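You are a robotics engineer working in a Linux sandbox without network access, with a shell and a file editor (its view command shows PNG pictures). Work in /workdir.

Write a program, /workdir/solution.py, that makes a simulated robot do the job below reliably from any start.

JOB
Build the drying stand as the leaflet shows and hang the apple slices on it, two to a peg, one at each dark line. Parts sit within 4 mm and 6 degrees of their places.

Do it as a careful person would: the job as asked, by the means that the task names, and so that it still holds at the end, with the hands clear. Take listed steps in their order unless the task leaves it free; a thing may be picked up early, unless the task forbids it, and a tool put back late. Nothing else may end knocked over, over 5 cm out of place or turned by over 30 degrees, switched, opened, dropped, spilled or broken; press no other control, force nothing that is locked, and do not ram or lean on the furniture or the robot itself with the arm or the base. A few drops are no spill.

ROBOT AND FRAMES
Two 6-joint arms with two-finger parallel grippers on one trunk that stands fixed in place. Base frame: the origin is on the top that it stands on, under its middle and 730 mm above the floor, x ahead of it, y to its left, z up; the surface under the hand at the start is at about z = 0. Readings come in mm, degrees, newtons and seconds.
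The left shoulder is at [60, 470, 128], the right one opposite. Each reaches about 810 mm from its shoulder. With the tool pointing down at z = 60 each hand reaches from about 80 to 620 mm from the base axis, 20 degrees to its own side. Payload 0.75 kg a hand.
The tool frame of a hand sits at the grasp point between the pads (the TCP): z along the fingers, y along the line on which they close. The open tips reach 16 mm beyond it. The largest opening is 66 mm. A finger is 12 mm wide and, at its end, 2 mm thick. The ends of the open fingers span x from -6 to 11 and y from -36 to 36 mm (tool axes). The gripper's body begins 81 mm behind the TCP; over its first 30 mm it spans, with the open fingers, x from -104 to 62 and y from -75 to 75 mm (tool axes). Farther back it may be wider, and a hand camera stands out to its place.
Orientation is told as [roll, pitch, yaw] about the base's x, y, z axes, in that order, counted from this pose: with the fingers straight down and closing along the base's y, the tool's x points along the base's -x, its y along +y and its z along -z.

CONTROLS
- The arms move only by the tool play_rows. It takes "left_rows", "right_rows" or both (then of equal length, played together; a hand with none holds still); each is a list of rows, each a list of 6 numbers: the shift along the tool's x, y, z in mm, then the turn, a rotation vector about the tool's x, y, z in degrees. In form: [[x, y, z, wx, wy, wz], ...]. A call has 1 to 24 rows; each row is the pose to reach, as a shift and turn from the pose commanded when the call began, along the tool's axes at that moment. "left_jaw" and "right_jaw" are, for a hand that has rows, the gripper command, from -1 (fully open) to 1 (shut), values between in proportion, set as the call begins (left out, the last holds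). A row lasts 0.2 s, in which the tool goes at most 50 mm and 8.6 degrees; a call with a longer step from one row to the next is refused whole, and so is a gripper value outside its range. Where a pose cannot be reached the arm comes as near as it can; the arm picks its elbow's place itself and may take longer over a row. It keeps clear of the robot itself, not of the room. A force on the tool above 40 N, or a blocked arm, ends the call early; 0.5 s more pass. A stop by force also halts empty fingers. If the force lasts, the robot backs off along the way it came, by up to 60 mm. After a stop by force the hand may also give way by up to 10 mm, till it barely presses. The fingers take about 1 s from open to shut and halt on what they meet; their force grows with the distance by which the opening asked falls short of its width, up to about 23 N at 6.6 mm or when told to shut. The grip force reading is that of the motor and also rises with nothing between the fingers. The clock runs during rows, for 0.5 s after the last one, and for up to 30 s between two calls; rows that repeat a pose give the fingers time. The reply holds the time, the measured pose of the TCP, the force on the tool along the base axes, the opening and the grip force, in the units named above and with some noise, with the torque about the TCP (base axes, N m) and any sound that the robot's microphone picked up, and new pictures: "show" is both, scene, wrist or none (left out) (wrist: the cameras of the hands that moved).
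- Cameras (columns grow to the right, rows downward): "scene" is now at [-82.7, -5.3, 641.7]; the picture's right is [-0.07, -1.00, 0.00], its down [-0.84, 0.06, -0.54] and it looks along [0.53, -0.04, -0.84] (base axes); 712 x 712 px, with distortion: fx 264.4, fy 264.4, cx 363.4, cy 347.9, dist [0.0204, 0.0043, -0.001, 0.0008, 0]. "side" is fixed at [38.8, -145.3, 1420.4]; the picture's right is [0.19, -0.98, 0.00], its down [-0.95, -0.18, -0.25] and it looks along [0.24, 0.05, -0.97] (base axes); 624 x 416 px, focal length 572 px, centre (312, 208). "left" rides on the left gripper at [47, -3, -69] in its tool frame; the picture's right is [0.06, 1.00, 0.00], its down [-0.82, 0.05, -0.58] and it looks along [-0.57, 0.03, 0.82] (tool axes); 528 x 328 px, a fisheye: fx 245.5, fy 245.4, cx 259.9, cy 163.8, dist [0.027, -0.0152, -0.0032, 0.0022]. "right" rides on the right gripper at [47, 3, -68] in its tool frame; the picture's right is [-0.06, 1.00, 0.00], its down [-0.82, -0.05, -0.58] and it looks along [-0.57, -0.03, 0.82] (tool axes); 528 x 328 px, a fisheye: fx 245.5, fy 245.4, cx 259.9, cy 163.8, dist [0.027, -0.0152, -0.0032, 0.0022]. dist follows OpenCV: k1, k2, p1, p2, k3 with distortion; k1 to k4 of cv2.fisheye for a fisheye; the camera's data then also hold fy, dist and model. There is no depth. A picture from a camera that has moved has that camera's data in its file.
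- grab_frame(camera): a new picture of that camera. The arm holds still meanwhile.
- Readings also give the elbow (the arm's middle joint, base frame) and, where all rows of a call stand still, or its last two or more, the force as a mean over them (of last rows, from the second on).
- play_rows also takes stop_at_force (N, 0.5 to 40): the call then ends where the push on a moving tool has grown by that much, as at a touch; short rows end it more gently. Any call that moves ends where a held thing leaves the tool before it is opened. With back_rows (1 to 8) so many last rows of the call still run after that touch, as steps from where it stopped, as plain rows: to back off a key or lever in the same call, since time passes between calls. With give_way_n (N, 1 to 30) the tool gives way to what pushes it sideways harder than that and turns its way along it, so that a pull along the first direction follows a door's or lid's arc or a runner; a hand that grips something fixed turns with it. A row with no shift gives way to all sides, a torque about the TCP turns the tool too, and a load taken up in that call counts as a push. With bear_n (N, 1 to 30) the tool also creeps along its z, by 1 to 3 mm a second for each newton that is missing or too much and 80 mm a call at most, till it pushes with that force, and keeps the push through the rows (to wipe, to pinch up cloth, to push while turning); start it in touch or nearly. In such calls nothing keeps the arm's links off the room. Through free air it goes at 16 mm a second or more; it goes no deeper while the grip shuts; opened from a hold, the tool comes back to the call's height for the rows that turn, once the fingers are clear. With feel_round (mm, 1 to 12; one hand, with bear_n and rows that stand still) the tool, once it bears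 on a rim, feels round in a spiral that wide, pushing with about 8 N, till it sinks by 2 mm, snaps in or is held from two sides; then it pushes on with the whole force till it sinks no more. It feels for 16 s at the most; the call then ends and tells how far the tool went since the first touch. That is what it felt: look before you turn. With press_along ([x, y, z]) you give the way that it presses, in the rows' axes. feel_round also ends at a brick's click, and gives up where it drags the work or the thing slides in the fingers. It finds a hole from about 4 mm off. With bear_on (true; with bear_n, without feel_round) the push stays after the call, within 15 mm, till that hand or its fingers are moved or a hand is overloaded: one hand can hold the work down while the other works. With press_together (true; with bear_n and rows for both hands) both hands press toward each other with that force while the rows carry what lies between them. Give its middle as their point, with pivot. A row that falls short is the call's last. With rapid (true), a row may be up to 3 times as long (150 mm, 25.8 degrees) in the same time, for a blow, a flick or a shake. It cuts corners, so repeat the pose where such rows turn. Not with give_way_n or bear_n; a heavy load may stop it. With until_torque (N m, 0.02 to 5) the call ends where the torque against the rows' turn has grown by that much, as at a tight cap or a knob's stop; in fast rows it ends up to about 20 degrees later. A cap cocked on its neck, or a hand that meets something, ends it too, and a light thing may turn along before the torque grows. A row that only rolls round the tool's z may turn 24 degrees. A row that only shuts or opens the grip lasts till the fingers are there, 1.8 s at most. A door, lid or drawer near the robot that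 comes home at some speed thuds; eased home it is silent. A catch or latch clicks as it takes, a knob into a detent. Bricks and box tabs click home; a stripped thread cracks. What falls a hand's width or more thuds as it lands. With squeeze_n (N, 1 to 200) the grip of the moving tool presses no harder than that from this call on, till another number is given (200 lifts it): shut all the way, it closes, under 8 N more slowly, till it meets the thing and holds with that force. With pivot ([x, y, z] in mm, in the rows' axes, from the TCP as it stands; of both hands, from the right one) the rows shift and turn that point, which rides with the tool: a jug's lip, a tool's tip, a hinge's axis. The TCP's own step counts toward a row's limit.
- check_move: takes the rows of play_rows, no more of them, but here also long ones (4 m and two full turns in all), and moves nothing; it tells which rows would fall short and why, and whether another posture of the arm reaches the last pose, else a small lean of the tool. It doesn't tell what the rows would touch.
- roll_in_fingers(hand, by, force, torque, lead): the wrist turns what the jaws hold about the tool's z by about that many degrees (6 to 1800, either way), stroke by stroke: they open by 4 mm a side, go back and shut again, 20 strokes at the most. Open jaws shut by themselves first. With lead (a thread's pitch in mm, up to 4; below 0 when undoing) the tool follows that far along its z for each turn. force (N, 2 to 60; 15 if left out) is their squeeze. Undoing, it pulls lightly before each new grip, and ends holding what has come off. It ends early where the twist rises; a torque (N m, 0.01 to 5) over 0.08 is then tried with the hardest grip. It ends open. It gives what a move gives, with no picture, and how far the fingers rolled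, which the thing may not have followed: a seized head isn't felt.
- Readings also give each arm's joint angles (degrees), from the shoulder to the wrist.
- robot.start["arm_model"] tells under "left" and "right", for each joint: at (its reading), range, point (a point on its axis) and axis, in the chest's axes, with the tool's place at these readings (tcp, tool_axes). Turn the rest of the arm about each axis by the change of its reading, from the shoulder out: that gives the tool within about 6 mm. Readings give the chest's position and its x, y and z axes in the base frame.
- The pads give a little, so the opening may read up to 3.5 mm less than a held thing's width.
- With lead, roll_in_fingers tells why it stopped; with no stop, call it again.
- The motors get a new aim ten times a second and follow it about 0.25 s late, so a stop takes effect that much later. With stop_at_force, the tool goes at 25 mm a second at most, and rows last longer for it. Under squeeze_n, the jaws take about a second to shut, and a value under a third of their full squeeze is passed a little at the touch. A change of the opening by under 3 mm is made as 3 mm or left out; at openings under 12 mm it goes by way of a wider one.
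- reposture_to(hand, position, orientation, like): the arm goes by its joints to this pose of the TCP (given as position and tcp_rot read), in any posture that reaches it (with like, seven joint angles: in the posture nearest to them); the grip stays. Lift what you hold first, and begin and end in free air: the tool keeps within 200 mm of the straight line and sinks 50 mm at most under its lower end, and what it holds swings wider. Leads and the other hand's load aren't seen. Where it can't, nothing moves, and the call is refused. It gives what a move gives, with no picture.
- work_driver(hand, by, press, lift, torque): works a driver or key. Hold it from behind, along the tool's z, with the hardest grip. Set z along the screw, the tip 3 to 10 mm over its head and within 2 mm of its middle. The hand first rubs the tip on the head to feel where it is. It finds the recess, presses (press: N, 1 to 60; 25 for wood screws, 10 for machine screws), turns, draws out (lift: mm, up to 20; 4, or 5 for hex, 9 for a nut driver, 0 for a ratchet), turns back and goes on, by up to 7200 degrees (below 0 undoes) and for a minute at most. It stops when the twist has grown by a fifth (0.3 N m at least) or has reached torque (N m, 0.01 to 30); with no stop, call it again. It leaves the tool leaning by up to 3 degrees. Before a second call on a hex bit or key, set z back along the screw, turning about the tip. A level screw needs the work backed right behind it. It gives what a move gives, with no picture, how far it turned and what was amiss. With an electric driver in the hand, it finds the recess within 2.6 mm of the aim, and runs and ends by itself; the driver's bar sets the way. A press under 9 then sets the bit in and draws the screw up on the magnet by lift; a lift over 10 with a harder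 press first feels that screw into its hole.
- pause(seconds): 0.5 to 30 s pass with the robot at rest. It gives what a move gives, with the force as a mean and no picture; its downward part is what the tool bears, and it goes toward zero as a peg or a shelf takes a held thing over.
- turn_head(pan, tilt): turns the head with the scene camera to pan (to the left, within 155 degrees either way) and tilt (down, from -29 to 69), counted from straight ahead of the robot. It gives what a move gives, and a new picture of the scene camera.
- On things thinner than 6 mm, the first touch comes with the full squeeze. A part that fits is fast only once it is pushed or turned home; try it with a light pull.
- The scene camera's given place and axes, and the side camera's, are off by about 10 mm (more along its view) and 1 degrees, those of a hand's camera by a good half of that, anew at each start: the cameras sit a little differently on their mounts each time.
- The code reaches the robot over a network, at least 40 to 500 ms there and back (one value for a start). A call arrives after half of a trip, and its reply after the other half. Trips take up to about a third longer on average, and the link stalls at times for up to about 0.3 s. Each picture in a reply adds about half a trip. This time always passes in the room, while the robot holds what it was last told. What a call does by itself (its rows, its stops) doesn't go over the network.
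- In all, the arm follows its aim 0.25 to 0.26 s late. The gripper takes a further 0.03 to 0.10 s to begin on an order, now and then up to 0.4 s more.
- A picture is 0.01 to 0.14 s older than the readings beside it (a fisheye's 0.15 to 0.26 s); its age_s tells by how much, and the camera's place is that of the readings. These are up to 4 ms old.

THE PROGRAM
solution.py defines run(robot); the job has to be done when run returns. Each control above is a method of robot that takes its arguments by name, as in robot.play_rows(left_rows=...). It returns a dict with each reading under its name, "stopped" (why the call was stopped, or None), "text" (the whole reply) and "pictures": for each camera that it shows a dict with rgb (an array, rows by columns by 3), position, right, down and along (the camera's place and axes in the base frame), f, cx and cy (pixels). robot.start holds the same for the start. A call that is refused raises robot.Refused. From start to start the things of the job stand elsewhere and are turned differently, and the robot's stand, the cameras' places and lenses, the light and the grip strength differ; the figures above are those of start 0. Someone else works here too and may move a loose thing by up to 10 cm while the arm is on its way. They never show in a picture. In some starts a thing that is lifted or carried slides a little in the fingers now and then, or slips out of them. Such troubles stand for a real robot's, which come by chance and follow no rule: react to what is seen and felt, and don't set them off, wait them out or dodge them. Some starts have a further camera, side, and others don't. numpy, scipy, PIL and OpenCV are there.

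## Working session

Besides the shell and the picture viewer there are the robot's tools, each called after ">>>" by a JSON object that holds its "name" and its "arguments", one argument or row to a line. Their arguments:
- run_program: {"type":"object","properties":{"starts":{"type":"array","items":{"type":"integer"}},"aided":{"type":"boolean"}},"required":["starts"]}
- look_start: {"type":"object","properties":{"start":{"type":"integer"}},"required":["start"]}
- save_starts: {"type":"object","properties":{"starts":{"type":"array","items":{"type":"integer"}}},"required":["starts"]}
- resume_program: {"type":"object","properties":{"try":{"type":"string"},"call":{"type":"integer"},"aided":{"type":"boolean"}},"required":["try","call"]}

Start 0 reads:
clock: 0.0
left_position: [372.5, 188.5, 217.7]
left_tcp_rot: [0.9, 0.9, -0.2]
left_wrist_force: [-0.6, -0.2, -0.2]
left_torque: [-0.03, -0.01, 0.04]
left_grip_width: 66.0
left_grasp_force: 0.0
left_joint angles: [42.0, 13.0, 0.0, 75.1, 0.0, 93.2, 41.7]
left_elbow: [152.9, 386.0, 407.2]
right_position: [333.7, -111.4, 254.4]
right_tcp_rot: [-1.0, 0.9, 0.5]
right_wrist_force: [0.0, 0.7, -0.5]
right_torque: [0.03, 0.04, 0.01]
right_grip_width: 66.0
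right_grasp_force: 0.2
right_joint angles: [52.6, 21.1, 0.0, 55.9, 0.1, 104.3, 52.1]
right_elbow: [159.0, -340.0, 386.1]
chest position: [0.0, -0.1, 127.9]
chest axes: [[1.0, 0.0, 0.0], [0.0, 1.0, 0.0], [0.0, 0.0, 1.0]]
head pan, tilt: [-3.9, 57.6]
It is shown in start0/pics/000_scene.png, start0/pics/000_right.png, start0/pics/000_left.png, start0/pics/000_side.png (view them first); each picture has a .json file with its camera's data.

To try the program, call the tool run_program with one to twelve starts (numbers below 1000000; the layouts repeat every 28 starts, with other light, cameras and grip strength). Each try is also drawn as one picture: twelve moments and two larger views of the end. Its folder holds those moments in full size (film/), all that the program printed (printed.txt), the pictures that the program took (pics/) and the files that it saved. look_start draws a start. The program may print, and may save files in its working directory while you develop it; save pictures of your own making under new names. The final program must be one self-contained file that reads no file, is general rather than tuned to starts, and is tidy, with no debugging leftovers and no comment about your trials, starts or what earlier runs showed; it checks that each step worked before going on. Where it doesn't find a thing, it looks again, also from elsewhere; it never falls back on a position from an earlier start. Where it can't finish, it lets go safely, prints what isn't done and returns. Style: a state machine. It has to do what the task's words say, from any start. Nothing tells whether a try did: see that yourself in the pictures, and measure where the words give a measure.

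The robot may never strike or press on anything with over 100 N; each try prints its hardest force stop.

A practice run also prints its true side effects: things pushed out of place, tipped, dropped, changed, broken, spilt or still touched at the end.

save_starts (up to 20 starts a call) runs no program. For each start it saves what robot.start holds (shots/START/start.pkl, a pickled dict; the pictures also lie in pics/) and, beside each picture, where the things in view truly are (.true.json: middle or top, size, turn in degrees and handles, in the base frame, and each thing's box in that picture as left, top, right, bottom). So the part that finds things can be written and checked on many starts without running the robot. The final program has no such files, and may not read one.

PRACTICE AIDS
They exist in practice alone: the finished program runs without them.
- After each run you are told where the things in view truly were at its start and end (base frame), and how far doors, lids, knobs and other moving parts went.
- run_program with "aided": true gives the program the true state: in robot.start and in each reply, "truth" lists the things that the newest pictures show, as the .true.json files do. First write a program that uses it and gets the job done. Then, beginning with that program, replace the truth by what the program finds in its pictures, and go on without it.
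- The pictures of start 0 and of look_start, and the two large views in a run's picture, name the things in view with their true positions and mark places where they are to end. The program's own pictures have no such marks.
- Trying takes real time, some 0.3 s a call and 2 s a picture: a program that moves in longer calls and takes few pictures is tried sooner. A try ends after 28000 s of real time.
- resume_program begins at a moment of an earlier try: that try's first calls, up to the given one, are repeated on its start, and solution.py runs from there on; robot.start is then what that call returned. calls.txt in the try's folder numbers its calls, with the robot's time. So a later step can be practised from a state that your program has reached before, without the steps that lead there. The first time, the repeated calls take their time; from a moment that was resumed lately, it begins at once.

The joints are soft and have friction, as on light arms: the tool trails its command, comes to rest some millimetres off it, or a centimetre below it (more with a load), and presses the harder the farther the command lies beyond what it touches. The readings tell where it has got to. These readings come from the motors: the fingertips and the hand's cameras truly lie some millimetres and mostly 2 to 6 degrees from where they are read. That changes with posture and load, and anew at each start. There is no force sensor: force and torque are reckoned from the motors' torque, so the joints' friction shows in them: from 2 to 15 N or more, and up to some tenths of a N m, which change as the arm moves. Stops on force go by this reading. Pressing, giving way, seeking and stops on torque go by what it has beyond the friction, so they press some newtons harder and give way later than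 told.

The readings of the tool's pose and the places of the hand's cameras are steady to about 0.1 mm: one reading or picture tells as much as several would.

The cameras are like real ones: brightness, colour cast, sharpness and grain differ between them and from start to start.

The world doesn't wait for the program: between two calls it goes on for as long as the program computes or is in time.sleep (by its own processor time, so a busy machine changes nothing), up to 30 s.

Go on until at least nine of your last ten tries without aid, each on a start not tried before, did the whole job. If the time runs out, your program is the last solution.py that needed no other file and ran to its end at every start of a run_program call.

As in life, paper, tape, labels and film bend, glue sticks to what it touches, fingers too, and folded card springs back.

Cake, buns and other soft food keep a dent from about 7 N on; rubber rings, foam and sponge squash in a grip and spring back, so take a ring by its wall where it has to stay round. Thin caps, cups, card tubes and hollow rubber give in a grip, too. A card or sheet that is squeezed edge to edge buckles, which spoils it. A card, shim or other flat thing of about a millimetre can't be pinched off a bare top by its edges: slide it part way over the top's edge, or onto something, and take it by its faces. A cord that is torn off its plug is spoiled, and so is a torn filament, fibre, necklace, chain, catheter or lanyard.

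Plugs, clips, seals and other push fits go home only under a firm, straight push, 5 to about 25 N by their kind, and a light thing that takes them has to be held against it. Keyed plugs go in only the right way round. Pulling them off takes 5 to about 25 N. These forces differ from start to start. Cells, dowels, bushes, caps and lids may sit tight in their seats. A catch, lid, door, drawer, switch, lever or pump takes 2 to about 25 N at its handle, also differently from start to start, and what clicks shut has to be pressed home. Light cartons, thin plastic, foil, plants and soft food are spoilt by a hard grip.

```bash
cd /workdir; ls -laR . | head -50; nproc; free -g; python3 -c "import cv2, numpy, scipy; print(cv2.__version__, numpy.__version__, scipy.__version__)"; cat start0/pics/*.json
```

```text
.:
total 16
drwxr-xr-x  4 agent agent 4096 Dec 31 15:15 .
drwxr-xr-x 22 root  root  4096 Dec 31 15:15 ..
drwxr-xr-x  2 agent agent 4096 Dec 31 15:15 pics
drwxr-xr-x  3 agent agent 4096 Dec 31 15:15 start0

./pics:
total 8
drwxr-xr-x 2 agent agent 4096 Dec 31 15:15 .
drwxr-xr-x 4 agent agent 4096 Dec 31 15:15 ..

./start0:
total 12
drwxr-xr-x 3 agent agent 4096 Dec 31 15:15 .
drwxr-xr-x 4 agent agent 4096 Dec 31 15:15 ..
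drwxr-xr-x 2 agent agent 4096 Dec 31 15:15 pics

./start0/pics:
total 1576
drwxr-xr-x 2 agent agent   4096 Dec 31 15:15 .
drwxr-xr-x 3 agent agent   4096 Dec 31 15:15 ..
-rw-r--r-- 1 agent agent    270 Jan  1  1970 000_left.json
-rw-r--r-- 1 agent agent 250973 Jan  1  1970 000_left.png
-rw-r--r-- 1 agent agent    273 Jan  1  1970 000_right.json
-rw-r--r-- 1 agent agent 261332 Jan  1  1970 000_right.png
-rw-r--r-- 1 agent agent    271 Jan  1  1970 000_scene.json
-rw-r--r-- 1 agent agent 638388 Jan  1  1970 000_scene.png
-rw-r--r-- 1 agent agent    196 Jan  1  1970 000_side.json
-rw-r--r-- 1 agent agent 431248 Jan  1  1970 000_side.png
2
               total        used        free      shared  buff/cache   available
Mem:               3           0           3           0           0           3
Swap:              0           0           0
4.12.0 2.3.5 1.16.1
{"position": [326.7, 184.4, 286.7], "right": [-0.0553, 0.9983, 0.0167], "down": [0.8268, 0.0363, 0.5613], "along": [0.5598, 0.045, -0.8274], "f": 245.5, "cx": 259.9, "cy": 163.8, "fy": 245.4, "dist": [0.027, -0.0152, -0.0032, 0.0022], "model": "fisheye", "age_s": 0.207}{"position": [287.7, -107.7, 323.6], "right": [0.0512, 0.9985, -0.0183], "down": [0.8266, -0.0321, 0.5619], "along": [0.5605, -0.0439, -0.827], "f": 245.5, "cx": 259.9, "cy": 163.8, "fy": 245.4, "dist": [0.027, -0.0152, -0.0032, 0.0022], "model": "fisheye", "age_s": 0.207}{"position": [-82.7, -5.3, 641.7], "right": [-0.0681, -0.9977, 0.0], "down": [-0.8422, 0.0575, -0.5361], "along": [0.5348, -0.0365, -0.8442], "f": 264.4, "cx": 363.4, "cy": 347.9, "fy": 264.4, "dist": [0.0204, 0.0043, -0.001, 0.0008, 0], "model": "radial", "age_s": 0.11}{"position": [38.8, -145.3, 1420.4], "right": [0.1856, -0.9826, 0.0], "down": [-0.9517, -0.1797, -0.2489], "along":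 [0.2446, 0.0462, -0.9685], "f": 571.5, "cx": 312.0, "cy": 208.0, "age_s": 0.108}
```

View /workdir/start0/pics/000_scene.png

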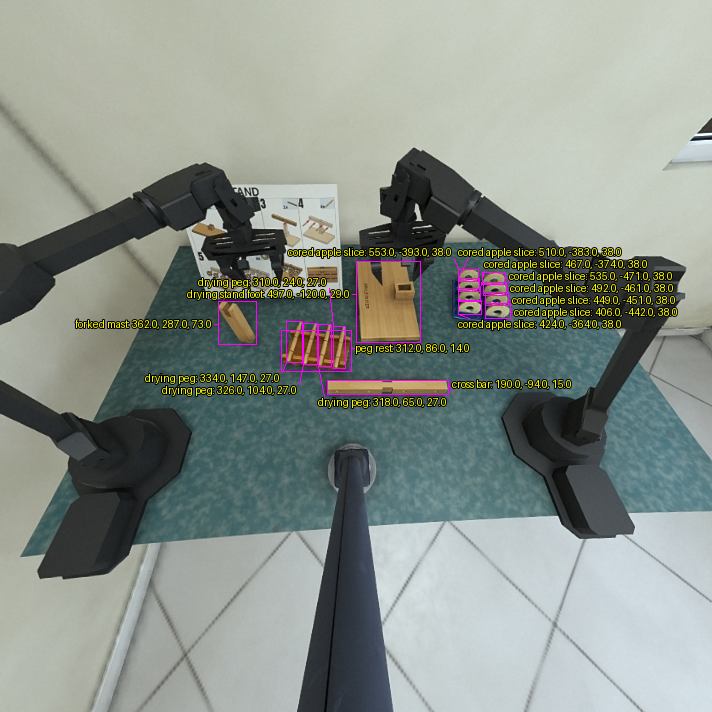

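View /workdir/start0/pics/000_right.png

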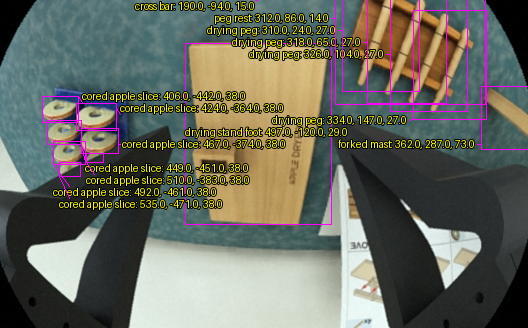

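View /workdir/start0/pics/000_left.png

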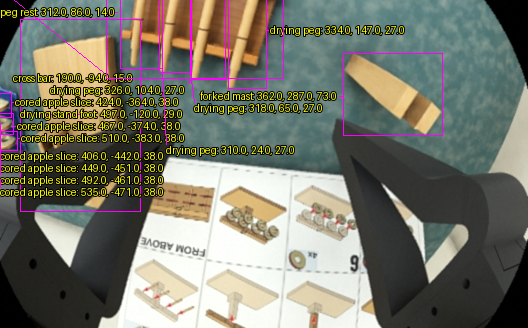

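View /workdir/start0/pics/000_side.png

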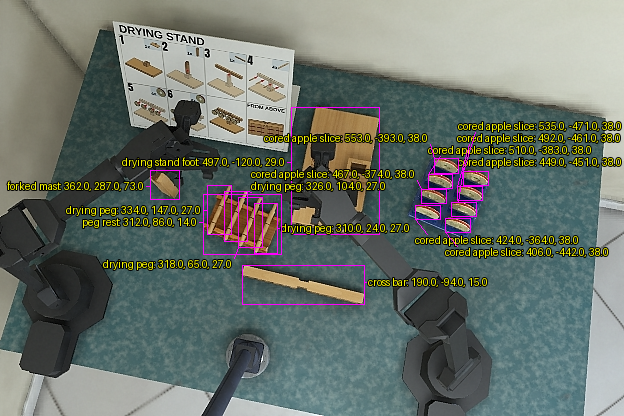

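>>> {"name": "save_starts", "arguments": {
  "starts": [0,1,2,3,4,5,6,7,8,9,10,11,12,13,14,15,16,17,18,19]
}}

```text
shots/0: start.pkl, pics/000_scene.true.json, pics/000_right.true.json, pics/000_left.true.json, pics/000_side.true.json
shots/1: start.pkl, pics/000_scene.true.json, pics/000_right.true.json, pics/000_left.true.json, pics/000_side.true.json
shots/2: start.pkl, pics/000_scene.true.json, pics/000_right.true.json, pics/000_left.true.json, pics/000_side.true.json
shots/3: start.pkl, pics/000_scene.true.json, pics/000_right.true.json, pics/000_left.true.json, pics/000_side.true.json
shots/4: start.pkl, pics/000_scene.true.json, pics/000_right.true.json, pics/000_left.true.json, pics/000_side.true.json
shots/5: start.pkl, pics/000_scene.true.json, pics/000_right.true.json, pics/000_left.true.json, pics/000_side.true.json
shots/6: start.pkl, pics/000_scene.true.json, pics/000_right.true.json, pics/000_left.true.json, pics/000_side.true.json
shots/7: start.pkl, pics/000_scene.true.json, pics/000_right.true.json, pics/000_left.true.json, pics/000_side.true.json
shots/8: start.pkl, pics/000_scene.true.json, pics/000_right.true.json, pics/000_left.true.json, pics/000_side.true.json
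shots/9: start.pkl, pics/000_scene.true.json, pics/000_right.true.json, pics/000_left.true.json, pics/000_side.true.json
shots/10: start.pkl, pics/000_scene.true.json, pics/000_right.true.json, pics/000_left.true.json, pics/000_side.true.json
shots/11: start.pkl, pics/000_scene.true.json, pics/000_right.true.json, pics/000_left.true.json, pics/000_side.true.json
shots/12: start.pkl, pics/000_scene.true.json, pics/000_right.true.json, pics/000_left.true.json, pics/000_side.true.json
shots/13: start.pkl, pics/000_scene.true.json, pics/000_right.true.json, pics/000_left.true.json, pics/000_side.true.json
shots/14: start.pkl, pics/000_scene.true.json, pics/000_right.true.json, pics/000_left.true.json, pics/000_side.true.json
shots/15: start.pkl, pics/000_scene.true.json, pics/000_right.true.json, pics/000_left.true.json, pics/000_side.true.json
shots/16: start.pkl, pics/000_scene.true.json, pics/000_right.true.json, pics/000_left.true.json, pics/000_side.true.json
shots/17: start.pkl, pics/000_scene.true.json, pics/000_right.true.json, pics/000_left.true.json, pics/000_side.true.json
shots/18: start.pkl, pics/000_scene.true.json, pics/000_right.true.json, pics/000_left.true.json, pics/000_side.true.json
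shots/19: start.pkl, pics/000_scene.true.json, pics/000_right.true.json, pics/000_left.true.json, pics/000_side.true.json
```

>>> {"name": "save_starts", "arguments": {
  "starts": [20,21,22,23,24,25,26,27,28,29,30,31,32,33,34,35,36,37,38,39]
}}

```text
shots/20: start.pkl, pics/000_scene.true.json, pics/000_right.true.json, pics/000_left.true.json, pics/000_side.true.json
shots/21: start.pkl, pics/000_scene.true.json, pics/000_right.true.json, pics/000_left.true.json, pics/000_side.true.json
shots/22: start.pkl, pics/000_scene.true.json, pics/000_right.true.json, pics/000_left.true.json, pics/000_side.true.json
shots/23: start.pkl, pics/000_scene.true.json, pics/000_right.true.json, pics/000_left.true.json, pics/000_side.true.json
shots/24: start.pkl, pics/000_scene.true.json, pics/000_right.true.json, pics/000_left.true.json, pics/000_side.true.json
shots/25: start.pkl, pics/000_scene.true.json, pics/000_right.true.json, pics/000_left.true.json, pics/000_side.true.json
shots/26: start.pkl, pics/000_scene.true.json, pics/000_right.true.json, pics/000_left.true.json, pics/000_side.true.json
shots/27: start.pkl, pics/000_scene.true.json, pics/000_right.true.json, pics/000_left.true.json, pics/000_side.true.json
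shots/28: start.pkl, pics/000_scene.true.json, pics/000_right.true.json, pics/000_left.true.json, pics/000_side.true.json
shots/29: start.pkl, pics/000_scene.true.json, pics/000_right.true.json, pics/000_left.true.json, pics/000_side.true.json
shots/30: start.pkl, pics/000_scene.true.json, pics/000_right.true.json, pics/000_left.true.json, pics/000_side.true.json
shots/31: start.pkl, pics/000_scene.true.json, pics/000_right.true.json, pics/000_left.true.json, pics/000_side.true.json
shots/32: start.pkl, pics/000_scene.true.json, pics/000_right.true.json, pics/000_left.true.json, pics/000_side.true.json
shots/33: start.pkl, pics/000_scene.true.json, pics/000_right.true.json, pics/000_left.true.json, pics/000_side.true.json
shots/34: start.pkl, pics/000_scene.true.json, pics/000_right.true.json, pics/000_left.true.json, pics/000_side.true.json
shots/35: start.pkl, pics/000_scene.true.json, pics/000_right.true.json, pics/000_left.true.json, pics/000_side.true.json
shots/36: start.pkl, pics/000_scene.true.json, pics/000_right.true.json, pics/000_left.true.json, pics/000_side.true.json
shots/37: start.pkl, pics/000_scene.true.json, pics/000_right.true.json, pics/000_left.true.json, pics/000_side.true.json
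shots/38: start.pkl, pics/000_scene.true.json, pics/000_right.true.json, pics/000_left.true.json, pics/000_side.true.json
shots/39: start.pkl, pics/000_scene.true.json, pics/000_right.true.json, pics/000_left.true.json, pics/000_side.true.json
```

```bash
cd /workdir; ls shots/0 shots/0/pics; cat shots/0/pics/000_scene.true.json; echo; python3 -c "
import pickle
s=pickle.load(open('shots/0/start.pkl','rb'))
for k,v in s.items():
    if k=='pictures':
        for c,p in v.items(): print(c,{kk:(vv if kk!='rgb' else vv.shape) for kk,vv in p.items()})
    else: print(k,':',v)
"
```

```text
shots/0:
pics
start.pkl

shots/0/pics:
000_left.json
000_left.png
000_left.true.json
000_right.json
000_right.png
000_right.true.json
000_scene.json
000_scene.png
000_scene.true.json
000_side.json
000_side.png
000_side.true.json
{"time_s": 0.0, "things": [{"name": "drying stand foot", "centre": [497.0, -120.0, 29.0], "size": [320.0, 170.0, 58.0], "yaw": 180.0, "tilt": 0, "foot_top_z": [0.0, 58.0], "box": [356, 261, 420, 342]}, {"name": "forked mast", "centre": [362.0, 287.0, 73.0], "size": [24.0, 36.0, 145.0], "yaw": 162.0, "tilt": 0, "foot_top_z": [0.0, 145.0], "box": [218, 301, 256, 344]}, {"name": "cross bar", "centre": [190.0, -94.0, 15.0], "size": [300.0, 24.0, 30.0], "yaw": 88.0, "tilt": 0, "foot_top_z": [0.0, 30.0], "box": [327, 380, 448, 394]}, {"name": "drying peg", "centre": [334.0, 147.0, 27.0], "size": [11.0, 11.0, 134.0], "yaw": -101.0, "tilt": 90, "foot_top_z": [21.0, 34.0], "box": [286, 321, 302, 362]}, {"name": "cored apple slice", "centre": [424.0, -364.0, 38.0], "size": [62.0, 62.0, 8.0], "yaw": -103.0, "tilt": 90, "foot_top_z": [0.0, 76.0], "box": [458, 300, 481, 314]}, {"name": "cored apple slice", "centre": [406.0, -442.0, 38.0], "size": [62.0, 62.0, 8.0], "yaw": -103.0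, "tilt": 90, "foot_top_z": [0.0, 76.0], "box": [485, 303, 510, 318]}, {"name": "drying peg", "centre": [326.0, 104.0, 27.0], "size": [11.0, 11.0, 134.0], "yaw": -101.0, "tilt": 90, "foot_top_z": [21.0, 34.0], "box": [303, 323, 317, 364]}, {"name": "cored apple slice", "centre": [467.0, -374.0, 38.0], "size": [62.0, 62.0, 8.0], "yaw": -103.0, "tilt": 90, "foot_top_z": [0.0, 76.0], "box": [458, 288, 480, 301]}, {"name": "cored apple slice", "centre": [449.0, -451.0, 38.0], "size": [62.0, 62.0, 8.0], "yaw": -103.0, "tilt": 90, "foot_top_z": [0.0, 76.0], "box": [485, 292, 508, 305]}, {"name": "drying peg", "centre": [318.0, 65.0, 27.0], "size": [11.0, 11.0, 134.0], "yaw": -101.0, "tilt": 90, "foot_top_z": [21.0, 34.0], "box": [318, 324, 331, 366]}, {"name": "cored apple slice", "centre": [510.0, -383.0, 38.0], "size": [62.0, 62.0, 8.0], "yaw": -103.0, "tilt": 90, "foot_top_z": [0.0, 76.0], "box": [458, 278, 479, 291]}, {"name": "cored apple slice", "centre": [492.0, -461.0, 38.0], "size": [62.0, 62.0, 8.0], "yaw": -103.0, "tilt": 90, "foot_top_z": [0.0, 76.0], "box": [483, 282, 506, 295]}, {"name": "drying peg", "centre": [310.0, 24.0, 27.0], "size": [11.0, 11.0, 134.0], "yaw": -101.0, "tilt": 90, "foot_top_z": [21.0, 34.0], "box": [333, 326, 345, 368]}, {"name": "cored apple slice", "centre": [553.0, -393.0, 38.0], "size": [62.0, 62.0, 8.0], "yaw": -103.0, "tilt": 90, "foot_top_z": [0.0, 76.0], "box": [458, 269, 478, 281]}, {"name": "cored apple slice", "centre": [535.0, -471.0, 38.0], "size": [62.0, 62.0, 8.0], "yaw": -103.0, "tilt": 90, "foot_top_z": [0.0, 76.0], "box": [482, 272, 505, 284]}, {"name": "peg rest", "centre": [312.0, 86.0, 14.0], "size": [170.0, 100.0, 28.0], "yaw": -101.0, "tilt": 0, "foot_top_z": [0.0, 28.0], "box": [281, 330, 351, 371]}]}
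stopped : None
text : clock: 0.0
left_position: [372.5, 188.5, 217.7]
left_tcp_rot: [0.9, 0.9, -0.2]
left_wrist_force: [-0.6, -0.2, -0.2]
left_torque: [-0.03, -0.01, 0.04]
left_grip_width: 66.0
left_grasp_force: 0.0
left_joint angles: [42.0, 13.0, 0.0, 75.1, 0.0, 93.2, 41.7]
left_elbow: [152.9, 386.0, 407.2]
right_position: [333.7, -111.4, 254.4]
right_tcp_rot: [-1.0, 0.9, 0.5]
right_wrist_force: [0.0, 0.7, -0.5]
right_torque: [0.03, 0.04, 0.01]
right_grip_width: 66.0
right_grasp_force: 0.2
right_joint angles: [52.6, 21.1, 0.0, 55.9, 0.1, 104.3, 52.1]
right_elbow: [159.0, -340.0, 386.1]
chest position: [0.0, -0.1, 127.9]
chest axes: [[1.0, 0.0, 0.0], [0.0, 1.0, 0.0], [0.0, 0.0, 1.0]]
head pan, tilt: [-3.9, 57.6]
clock : 0.0
left_position : [372.5, 188.5, 217.7]
left_tcp_rot : [0.9, 0.9, -0.2]
left_wrist_force : [-0.6, -0.2, -0.2]
left_torque : [-0.03, -0.01, 0.04]
left_grip_width : 66.0
left_grasp_force : 0.0
left_joint angles : [42.0, 13.0, 0.0, 75.1, 0.0, 93.2, 41.7]
left_elbow : [152.9, 386.0, 407.2]
right_position : [333.7, -111.4, 254.4]
right_tcp_rot : [-1.0, 0.9, 0.5]
right_wrist_force : [0.0, 0.7, -0.5]
right_torque : [0.03, 0.04, 0.01]
right_grip_width : 66.0
right_grasp_force : 0.2
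right_joint angles : [52.6, 21.1, 0.0, 55.9, 0.1, 104.3, 52.1]
right_elbow : [159.0, -340.0, 386.1]
chest position : [0.0, -0.1, 127.9]
chest axes : [[1.0, 0.0, 0.0], [0.0, 1.0, 0.0], [0.0, 0.0, 1.0]]
head pan, tilt : [-3.9, 57.6]
scene {'position': array([-82.7,  -5.3, 641.7]), 'right': array([-0.0681, -0.9977,  0.    ]), 'down': array([-0.8422,  0.0575, -0.5361]), 'along': array([ 0.5348, -0.0365, -0.8442]), 'f': 264.4, 'cx': 363.4, 'cy': 347.9, 'fy': 264.4, 'dist': array([ 0.0204,  0.0043, -0.001 ,  0.0008,  0.    ]), 'model': 'radial', 'age_s': 0.11, 'rgb': (712, 712, 3)}
right {'position': array([ 287.7, -107.7,  323.6]), 'right': array([ 0.0512,  0.9985, -0.0183]), 'down': array([ 0.8266, -0.0321,  0.5619]), 'along': array([ 0.5605, -0.0439, -0.827 ]), 'f': 245.5, 'cx': 259.9, 'cy': 163.8, 'fy': 245.4, 'dist': array([ 0.027 , -0.0152, -0.0032,  0.0022]), 'model': 'fisheye', 'age_s': 0.207, 'rgb': (328, 528, 3)}
left {'position': array([326.7, 184.4, 286.7]), 'right': array([-0.0553,  0.9983,  0.0167]), 'down': array([0.8268, 0.0363, 0.5613]), 'along': array([ 0.5598,  0.045 , -0.8274]), 'f': 245.5, 'cx': 259.9, 'cy': 163.8, 'fy': 245.4, 'dist': array([ 0.027 , -0.0152, -0.0032,  0.0022]), 'model': 'fisheye', 'age_s': 0.207, 'rgb': (328, 528, 3)}
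side {'position': array([  38.8, -145.3, 1420.4]), 'right': array([ 0.1856, -0.9826,  0.    ]), 'down': array([-0.9517, -0.1797, -0.2489]), 'along': array([ 0.2446,  0.0462, -0.9685]), 'f': 571.5, 'cx': 312.0, 'cy': 208.0, 'age_s': 0.108, 'rgb': (416, 624, 3)}
arm_model : {'left': {'at': [42.03, 12.96, 0.0, 75.08, -0.02, 93.25, 41.73], 'range': [[-175.0, 175.0], [-104.0, 70.0], [0.0, 0.0], [2.0, 178.0], [-175.0, 175.0], [-105.0, 126.0], [-175.0, 175.0]], 'point': [[60.0, 470.0, -48.0], [60.0, 470.0, 0.0], [60.0, 470.0, 0.0], [153.1, 386.1, 279.0], [301.6, 252.3, 285.9], [375.8, 185.4, 289.3], [374.1, 187.0, 184.6]], 'axis': [[0.0, 0.0, -1.0], [0.6695, 0.7428, 0.0], [0.0, 0.0, 0.0], [0.6695, 0.7428, 0.0], [-0.7424, 0.6691, -0.0343], [0.6695, 0.7429, 0.0004], [0.0164, -0.0153, 0.9997]], 'slides': [False, False, False, False, False, False, False], 'tcp': [372.6, 188.5, 89.6], 'tool_axes': [[-0.9999, 0.0043, 0.0157], [0.0045, 0.9999, 0.0152], [-0.0156, 0.0153, -0.9998]]}, 'right': {'at': [52.62, 21.1, 0.0, 55.91, 0.1, 104.34, 52.11], 'range': [[-175.0, 175.0], [-104.0, 70.0], [0.0, 0.0], [2.0, 178.0], [-175.0, 175.0], [-105.0, 126.0], [-175.0, 175.0]], 'point': [[60.0, -470.0, -48.0], [60.0, -470.0, 0.0], [60.0, -470.0, 0.0], [159.3, -340.0, 258.5], [277.6, -185.1, 303.4], [336.8, -107.7, 325.9], [335.1, -109.6, 221.2]], 'axis': [[0.0, 0.0, 1.0], [-0.7947, 0.607, 0.0], [0.0, 0.0, 0.0], [-0.7947, 0.607, 0.0], [0.5915, 0.7743, 0.2247], [-0.7949, 0.6067, 0.0017], [-0.0157, -0.0178, -0.9997]], 'slides': [False, False, False, False, False, False, False], 'tcp': [333.7, -111.3, 126.2], 'tool_axes': [[-0.9999, -0.0084, 0.0151], [-0.0087, 0.9998, -0.0177], [-0.0149, -0.0178, -0.9997]]}}
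```

```bash
cd /workdir; mkdir -p v; cat > mont.py <<'E'
import sys, cv2, numpy as np
def mont(files, out, cols, scale=1.0, crop=None, labels=None):
    ims=[]
    for i,f in enumerate(files):
        im=cv2.imread(f) if isinstance(f,str) else f
        if crop: im=im[crop[1]:crop[3],crop[0]:crop[2]]
        im=cv2.resize(im,None,fx=scale,fy=scale,interpolation=cv2.INTER_CUBIC if scale>1 else cv2.INTER_AREA)
        lab=labels[i] if labels else (f[-28:] if isinstance(f,str) else str(i))
        cv2.putText(im,lab,(3,12),0,0.4,(0,0,0),3);cv2.putText(im,lab,(3,12),0,0.4,(0,255,255),1)
        ims.append(im)
    h=max(i.shape[0] for i in ims); w=max(i.shape[1] for i in ims)
    rows=(len(ims)+cols-1)//cols
    M=np.zeros((rows*h,cols*w,3),np.uint8)
    for k,im in enumerate(ims):
        M[(k//cols)*h:(k//cols)*h+im.shape[0],(k%cols)*w:(k%cols)*w+im.shape[1]]=im
    cv2.imwrite(out,M)
if __name__=='__main__':
    mont(sys.argv[4:],sys.argv[1],int(sys.argv[2]),float(sys.argv[3]))
E
python3 -c "
from mont import *
mont([f'shots/{i}/pics/000_scene.png' for i in range(12)],'v/a.png',3,1.2,crop=(100,150,620,450))
mont([f'shots/{i}/pics/000_side.png' for i in range(0,1)],'v/b.png',1,3)
"
python3 - <<'E'
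import json,glob
for i in range(40):
    T={}
    allt=[]
    for c in ['scene','side','left','right']:
        for t in json.load(open(f'/workdir/shots/{i}/pics/000_{c}.true.json'))['things']:
            k=(t['name'],tuple(t['centre']))
            T[k]=t
    s=''
    for n in ['drying stand foot','forked mast','cross bar','peg rest']:
        for k,t in T.items():
            if k[0]==n: s+=f" {n[-4:]} {[int(x) for x in t['centre']]} {int(t['yaw'])} {[int(x) for x in t['size']]}|"
    import numpy as np
    ap=[t for k,t in T.items() if 'apple' in k[0]]
    pg=[t for k,t in T.items() if 'drying peg' in k[0]]
    s+=f" ap {len(ap)} {np.mean([t['centre'] for t in ap],0).round()} {ap[0]['yaw']} {ap[0]['size']} pg {len(pg)} {pg[0]['size']}"
    print(i,s, set(k[0] for k in T)-{'drying stand foot','forked mast','cross bar','peg rest','drying peg','cored apple slice'})
E
```

```text
0  foot [497, -120, 29] 180 [320, 170, 58]| mast [362, 287, 73] 162 [24, 36, 145]|  bar [190, -94, 15] 88 [300, 24, 30]| rest [312, 86, 14] -101 [170, 100, 28]| ap 8 [ 480. -417.   38.] -103.0 [62.0, 62.0, 8.0] pg 4 [11.0, 11.0, 134.0] set()
1  foot [461, -122, 29] -97 [320, 170, 58]| mast [141, 21, 73] 158 [24, 36, 145]|  bar [267, -101, 15] 112 [300, 24, 30]| rest [408, 163, 14] -116 [170, 100, 28]| ap 8 [ 356. -418.   38.] -102.0 [62.0, 62.0, 8.0] pg 4 [11.0, 11.0, 134.0] set()
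2  foot [476, -133, 29] -176 [320, 170, 58]| mast [125, -63, 73] -44 [24, 36, 145]|  bar [111, -272, 15] -39 [300, 24, 30]| rest [303, 130, 14] -123 [170, 100, 28]| ap 8 [ 362. -356.   38.] -107.0 [62.0, 62.0, 8.0] pg 4 [11.0, 11.0, 134.0] set()
3  foot [479, -190, 29] 3 [320, 170, 58]| mast [261, 34, 73] 120 [24, 36, 145]|  bar [120, -219, 15] 82 [300, 24, 30]| rest [347, 202, 14] -80 [170, 100, 28]| ap 8 [ 319. -428.   38.] -75.0 [62.0, 62.0, 8.0] pg 4 [11.0, 11.0, 134.0] set()
4  foot [467, -132, 29] -2 [320, 170, 58]| mast [226, 223, 73] -19 [24, 36, 145]|  bar [159, -98, 15] 71 [300, 24, 30]| rest [315, 101, 14] -86 [170, 100, 28]| ap 8 [ 422. -340.   38.] -94.0 [62.0, 62.0, 8.0] pg 4 [11.0, 11.0, 134.0] set()
5  foot [413, -188, 29] -179 [320, 170, 58]| mast [309, 42, 73] -89 [24, 36, 145]|  bar [175, -134, 15] -75 [300, 24, 30]| rest [340, 187, 14] -55 [170, 100, 28]| ap 8 [ 314. -422.   38.] -53.0 [62.0, 62.0, 8.0] pg 4 [11.0, 11.0, 134.0] set()
6  foot [444, -126, 29] -84 [320, 170, 58]| mast [198, -37, 73] 137 [24, 36, 145]|  bar [276, -271, 15] 85 [300, 24, 30]| rest [398, 190, 14] -105 [170, 100, 28]| ap 8 [ 500. -427.   38.] -100.0 [62.0, 62.0, 8.0] pg 4 [11.0, 11.0, 134.0] set()
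7  foot [392, -165, 29] 166 [320, 170, 58]| mast [260, 261, 73] 73 [24, 36, 145]|  bar [138, -165, 15] -90 [300, 24, 30]| rest [389, 90, 14] -113 [170, 100, 28]| ap 8 [ 491. -414.   38.] -79.0 [62.0, 62.0, 8.0] pg 4 [11.0, 11.0, 134.0] set()
8  foot [533, -207, 29] -167 [320, 170, 58]| mast [202, -94, 73] 135 [24, 36, 145]|  bar [298, -125, 15] -93 [300, 24, 30]| rest [383, 194, 14] -94 [170, 100, 28]| ap 8 [ 335. -459.   38.] -73.0 [62.0, 62.0, 8.0] pg 4 [11.0, 11.0, 134.0] set()
9  foot [455, -136, 29] -95 [320, 170, 58]| mast [277, 116, 73] -81 [24, 36, 145]|  bar [151, -53, 15] -85 [300, 24, 30]| rest [463, 154, 14] -107 [170, 100, 28]| ap 8 [ 502. -462.   38.] -115.0 [62.0, 62.0, 8.0] pg 4 [11.0, 11.0, 134.0] set()
10  foot [441, -90, 29] -94 [320, 170, 58]| mast [305, 167, 73] 2 [24, 36, 145]|  bar [222, -65, 15] 98 [300, 24, 30]| ap 8 [ 408. -422.   38.] -99.0 [62.0, 62.0, 8.0] pg 4 [11.0, 11.0, 134.0] {'slice rack'}
11  foot [423, -174, 29] 179 [320, 170, 58]| mast [172, 107, 73] -65 [24, 36, 145]|  bar [112, -122, 15] -87 [300, 24, 30]| rest [317, 128, 14] -89 [170, 100, 28]| ap 8 [ 280. -370.   38.] -90.0 [62.0, 62.0, 8.0] pg 4 [11.0, 11.0, 134.0] set()
12  foot [315, -176, 29] -88 [320, 170, 58]| mast [129, -4, 73] 40 [24, 36, 145]|  bar [46, -124, 15] -164 [300, 24, 30]| rest [349, 108, 14] -96 [170, 100, 28]| ap 8 [ 286. -456.   38.] -105.0 [62.0, 62.0, 8.0] pg 4 [11.0, 11.0, 134.0] set()
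13  foot [353, -129, 29] 86 [320, 170, 58]| mast [253, 102, 73] 168 [24, 36, 145]|  bar [111, 2, 15] 99 [300, 24, 30]| ap 8 [ 360. -483.   38.] -58.0 [62.0, 62.0, 8.0] pg 4 [11.0, 11.0, 134.0] {'slice rack'}
14  foot [397, -158, 29] 104 [320, 170, 58]| mast [170, 111, 73] 3 [24, 36, 145]|  bar [208, -209, 15] -102 [300, 24, 30]| rest [401, 138, 14] -75 [170, 100, 28]| ap 8 [ 468. -434.   38.] -88.0 [62.0, 62.0, 8.0] pg 4 [11.0, 11.0, 134.0] set()
15  foot [552, -181, 29] -173 [320, 170, 58]| mast [230, -189, 73] -164 [24, 36, 145]|  bar [305, 21, 15] -174 [300, 24, 30]| rest [417, 167, 14] -118 [170, 100, 28]| ap 8 [ 476. -459.   38.] -63.0 [62.0, 62.0, 8.0] pg 4 [11.0, 11.0, 134.0] set()
16  foot [342, -53, 29] 0 [320, 170, 58]| mast [53, 269, 73] 83 [24, 36, 145]|  bar [-6, 131, 15] 161 [300, 24, 30]| ap 8 [ 214. -279.   38.] -99.0 [62.0, 62.0, 8.0] pg 4 [11.0, 11.0, 134.0] {'leaflet'}
17  foot [363, -134, 29] -96 [320, 170, 58]| mast [438, 259, 73] -89 [24, 36, 145]|  bar [166, -81, 15] 101 [300, 24, 30]| ap 8 [ 404. -435.   38.] -93.0 [62.0, 62.0, 8.0] pg 4 [11.0, 11.0, 134.0] {'leaflet'}
18  foot [460, -133, 29] -90 [320, 170, 58]| mast [212, -168, 73] -37 [24, 36, 145]|  bar [316, -181, 15] -83 [300, 24, 30]| rest [384, 167, 14] -91 [170, 100, 28]| ap 8 [ 348. -462.   38.] -102.0 [62.0, 62.0, 8.0] pg 4 [11.0, 11.0, 134.0] set()
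19  foot [528, -124, 29] -2 [320, 170, 58]| mast [347, 283, 73] -116 [24, 36, 145]|  bar [187, -255, 15] 121 [300, 24, 30]| rest [340, 104, 14] -122 [170, 100, 28]| ap 8 [ 480. -336.   38.] -85.0 [62.0, 62.0, 8.0] pg 4 [11.0, 11.0, 134.0] set()
20  foot [392, -114, 29] 96 [320, 170, 58]| mast [154, -118, 73] 151 [24, 36, 145]|  bar [238, -103, 15] -93 [300, 24, 30]| ap 8 [ 443. -411.   38.] -65.0 [62.0, 62.0, 8.0] pg 4 [11.0, 11.0, 134.0] {'slice rack'}
21  foot [441, -151, 29] -87 [320, 170, 58]| mast [298, 8, 73] -78 [24, 36, 145]|  bar [205, -149, 15] 98 [300, 24, 30]| rest [453, 131, 14] -77 [170, 100, 28]| ap 8 [ 460. -469.   38.] -88.0 [62.0, 62.0, 8.0] pg 4 [11.0, 11.0, 134.0] set()
22  foot [434, -222, 29] 8 [320, 170, 58]| mast [269, 158, 73] 43 [24, 36, 145]|  bar [398, -48, 15] -177 [300, 24, 30]| rest [462, 119, 14] -83 [170, 100, 28]| ap 8 [ 293. -433.   38.] -95.0 [62.0, 62.0, 8.0] pg 4 [11.0, 11.0, 134.0] set()
23  foot [403, -136, 29] 87 [320, 170, 58]| mast [206, -50, 73] 20 [24, 36, 145]|  bar [234, -449, 15] 89 [300, 24, 30]| rest [387, 158, 14] -87 [170, 100, 28]| ap 8 [ 424. -442.   38.] -102.0 [62.0, 62.0, 8.0] pg 4 [11.0, 11.0, 134.0] set()
24  foot [429, -169, 29] 174 [320, 170, 58]| mast [56, -130, 73] -70 [24, 36, 145]|  bar [157, -94, 15] -94 [300, 24, 30]| rest [271, 190, 14] -60 [170, 100, 28]| ap 8 [ 284. -392.   38.] -85.0 [62.0, 62.0, 8.0] pg 4 [11.0, 11.0, 134.0] set()
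25  foot [568, -225, 29] -171 [320, 170, 58]| mast [461, -71, 73] -177 [24, 36, 145]|  bar [215, -85, 15] -80 [300, 24, 30]| rest [393, 158, 14] -73 [170, 100, 28]| ap 8 [ 446. -451.   38.] -77.0 [62.0, 62.0, 8.0] pg 4 [11.0, 11.0, 134.0] set()
26  foot [558, -209, 29] -163 [320, 170, 58]| mast [260, 55, 73] -59 [24, 36, 145]|  bar [348, 112, 15] 84 [300, 24, 30]| rest [455, 115, 14] -87 [170, 100, 28]| ap 8 [ 396. -459.   38.] -92.0 [62.0, 62.0, 8.0] pg 4 [11.0, 11.0, 134.0] set()
27  foot [307, -44, 29] -90 [320, 170, 58]| mast [56, 111, 73] 135 [24, 36, 145]|  bar [111, -81, 15] -105 [300, 24, 30]| ap 8 [ 300. -387.   38.] -75.0 [62.0, 62.0, 8.0] pg 4 [11.0, 11.0, 134.0] {'slice rack'}
28  foot [497, -120, 29] 180 [320, 170, 58]| mast [362, 287, 73] 162 [24, 36, 145]|  bar [190, -94, 15] 88 [300, 24, 30]| rest [312, 86, 14] -101 [170, 100, 28]| ap 8 [ 480. -417.   38.] -103.0 [62.0, 62.0, 8.0] pg 4 [11.0, 11.0, 134.0] set()
29  foot [461, -122, 29] -97 [320, 170, 58]| mast [141, 21, 73] 158 [24, 36, 145]|  bar [267, -101, 15] 112 [300, 24, 30]| rest [408, 163, 14] -116 [170, 100, 28]| ap 8 [ 356. -418.   38.] -102.0 [62.0, 62.0, 8.0] pg 4 [11.0, 11.0, 134.0] set()
30  foot [476, -133, 29] -176 [320, 170, 58]| mast [125, -63, 73] -44 [24, 36, 145]|  bar [111, -272, 15] -39 [300, 24, 30]| rest [303, 130, 14] -123 [170, 100, 28]| ap 8 [ 362. -356.   38.] -107.0 [62.0, 62.0, 8.0] pg 4 [11.0, 11.0, 134.0] set()
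31  foot [479, -190, 29] 3 [320, 170, 58]| mast [261, 34, 73] 120 [24, 36, 145]|  bar [120, -219, 15] 82 [300, 24, 30]| rest [347, 202, 14] -80 [170, 100, 28]| ap 8 [ 319. -428.   38.] -75.0 [62.0, 62.0, 8.0] pg 4 [11.0, 11.0, 134.0] set()
32  foot [467, -132, 29] -2 [320, 170, 58]| mast [226, 223, 73] -19 [24, 36, 145]|  bar [159, -98, 15] 71 [300, 24, 30]| rest [315, 101, 14] -86 [170, 100, 28]| ap 8 [ 422. -340.   38.] -94.0 [62.0, 62.0, 8.0] pg 4 [11.0, 11.0, 134.0] set()
33  foot [413, -188, 29] -179 [320, 170, 58]| mast [309, 42, 73] -89 [24, 36, 145]|  bar [175, -134, 15] -75 [300, 24, 30]| rest [340, 187, 14] -55 [170, 100, 28]| ap 8 [ 314. -422.   38.] -53.0 [62.0, 62.0, 8.0] pg 4 [11.0, 11.0, 134.0] set()
34  foot [444, -126, 29] -84 [320, 170, 58]| mast [198, -37, 73] 137 [24, 36, 145]|  bar [276, -271, 15] 85 [300, 24, 30]| rest [398, 190, 14] -105 [170, 100, 28]| ap 8 [ 500. -427.   38.] -100.0 [62.0, 62.0, 8.0] pg 4 [11.0, 11.0, 134.0] set()
35  foot [392, -165, 29] 166 [320, 170, 58]| mast [260, 261, 73] 73 [24, 36, 145]|  bar [138, -165, 15] -90 [300, 24, 30]| rest [389, 90, 14] -113 [170, 100, 28]| ap 8 [ 491. -414.   38.] -79.0 [62.0, 62.0, 8.0] pg 4 [11.0, 11.0, 134.0] set()
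36  foot [533, -207, 29] -167 [320, 170, 58]| mast [202, -94, 73] 135 [24, 36, 145]|  bar [298, -125, 15] -93 [300, 24, 30]| rest [383, 194, 14] -94 [170, 100, 28]| ap 8 [ 335. -459.   38.] -73.0 [62.0, 62.0, 8.0] pg 4 [11.0, 11.0, 134.0] set()
37  foot [455, -136, 29] -95 [320, 170, 58]| mast [277, 116, 73] -81 [24, 36, 145]|  bar [151, -53, 15] -85 [300, 24, 30]| rest [463, 154, 14] -107 [170, 100, 28]| ap 8 [ 502. -462.   38.] -115.0 [62.0, 62.0, 8.0] pg 4 [11.0, 11.0, 134.0] set()
38  foot [441, -90, 29] -94 [320, 170, 58]| mast [305, 167, 73] 2 [24, 36, 145]|  bar [222, -65, 15] 98 [300, 24, 30]| rest [424, 251, 14] -101 [170, 100, 28]| ap 8 [ 408. -422.   38.] -99.0 [62.0, 62.0, 8.0] pg 4 [11.0, 11.0, 134.0] set()
39  foot [423, -174, 29] 179 [320, 170, 58]| mast [172, 107, 73] -65 [24, 36, 145]|  bar [112, -122, 15] -87 [300, 24, 30]| ap 8 [ 280. -370.   38.] -90.0 [62.0, 62.0, 8.0] pg 4 [11.0, 11.0, 134.0] {'leaflet'}
```

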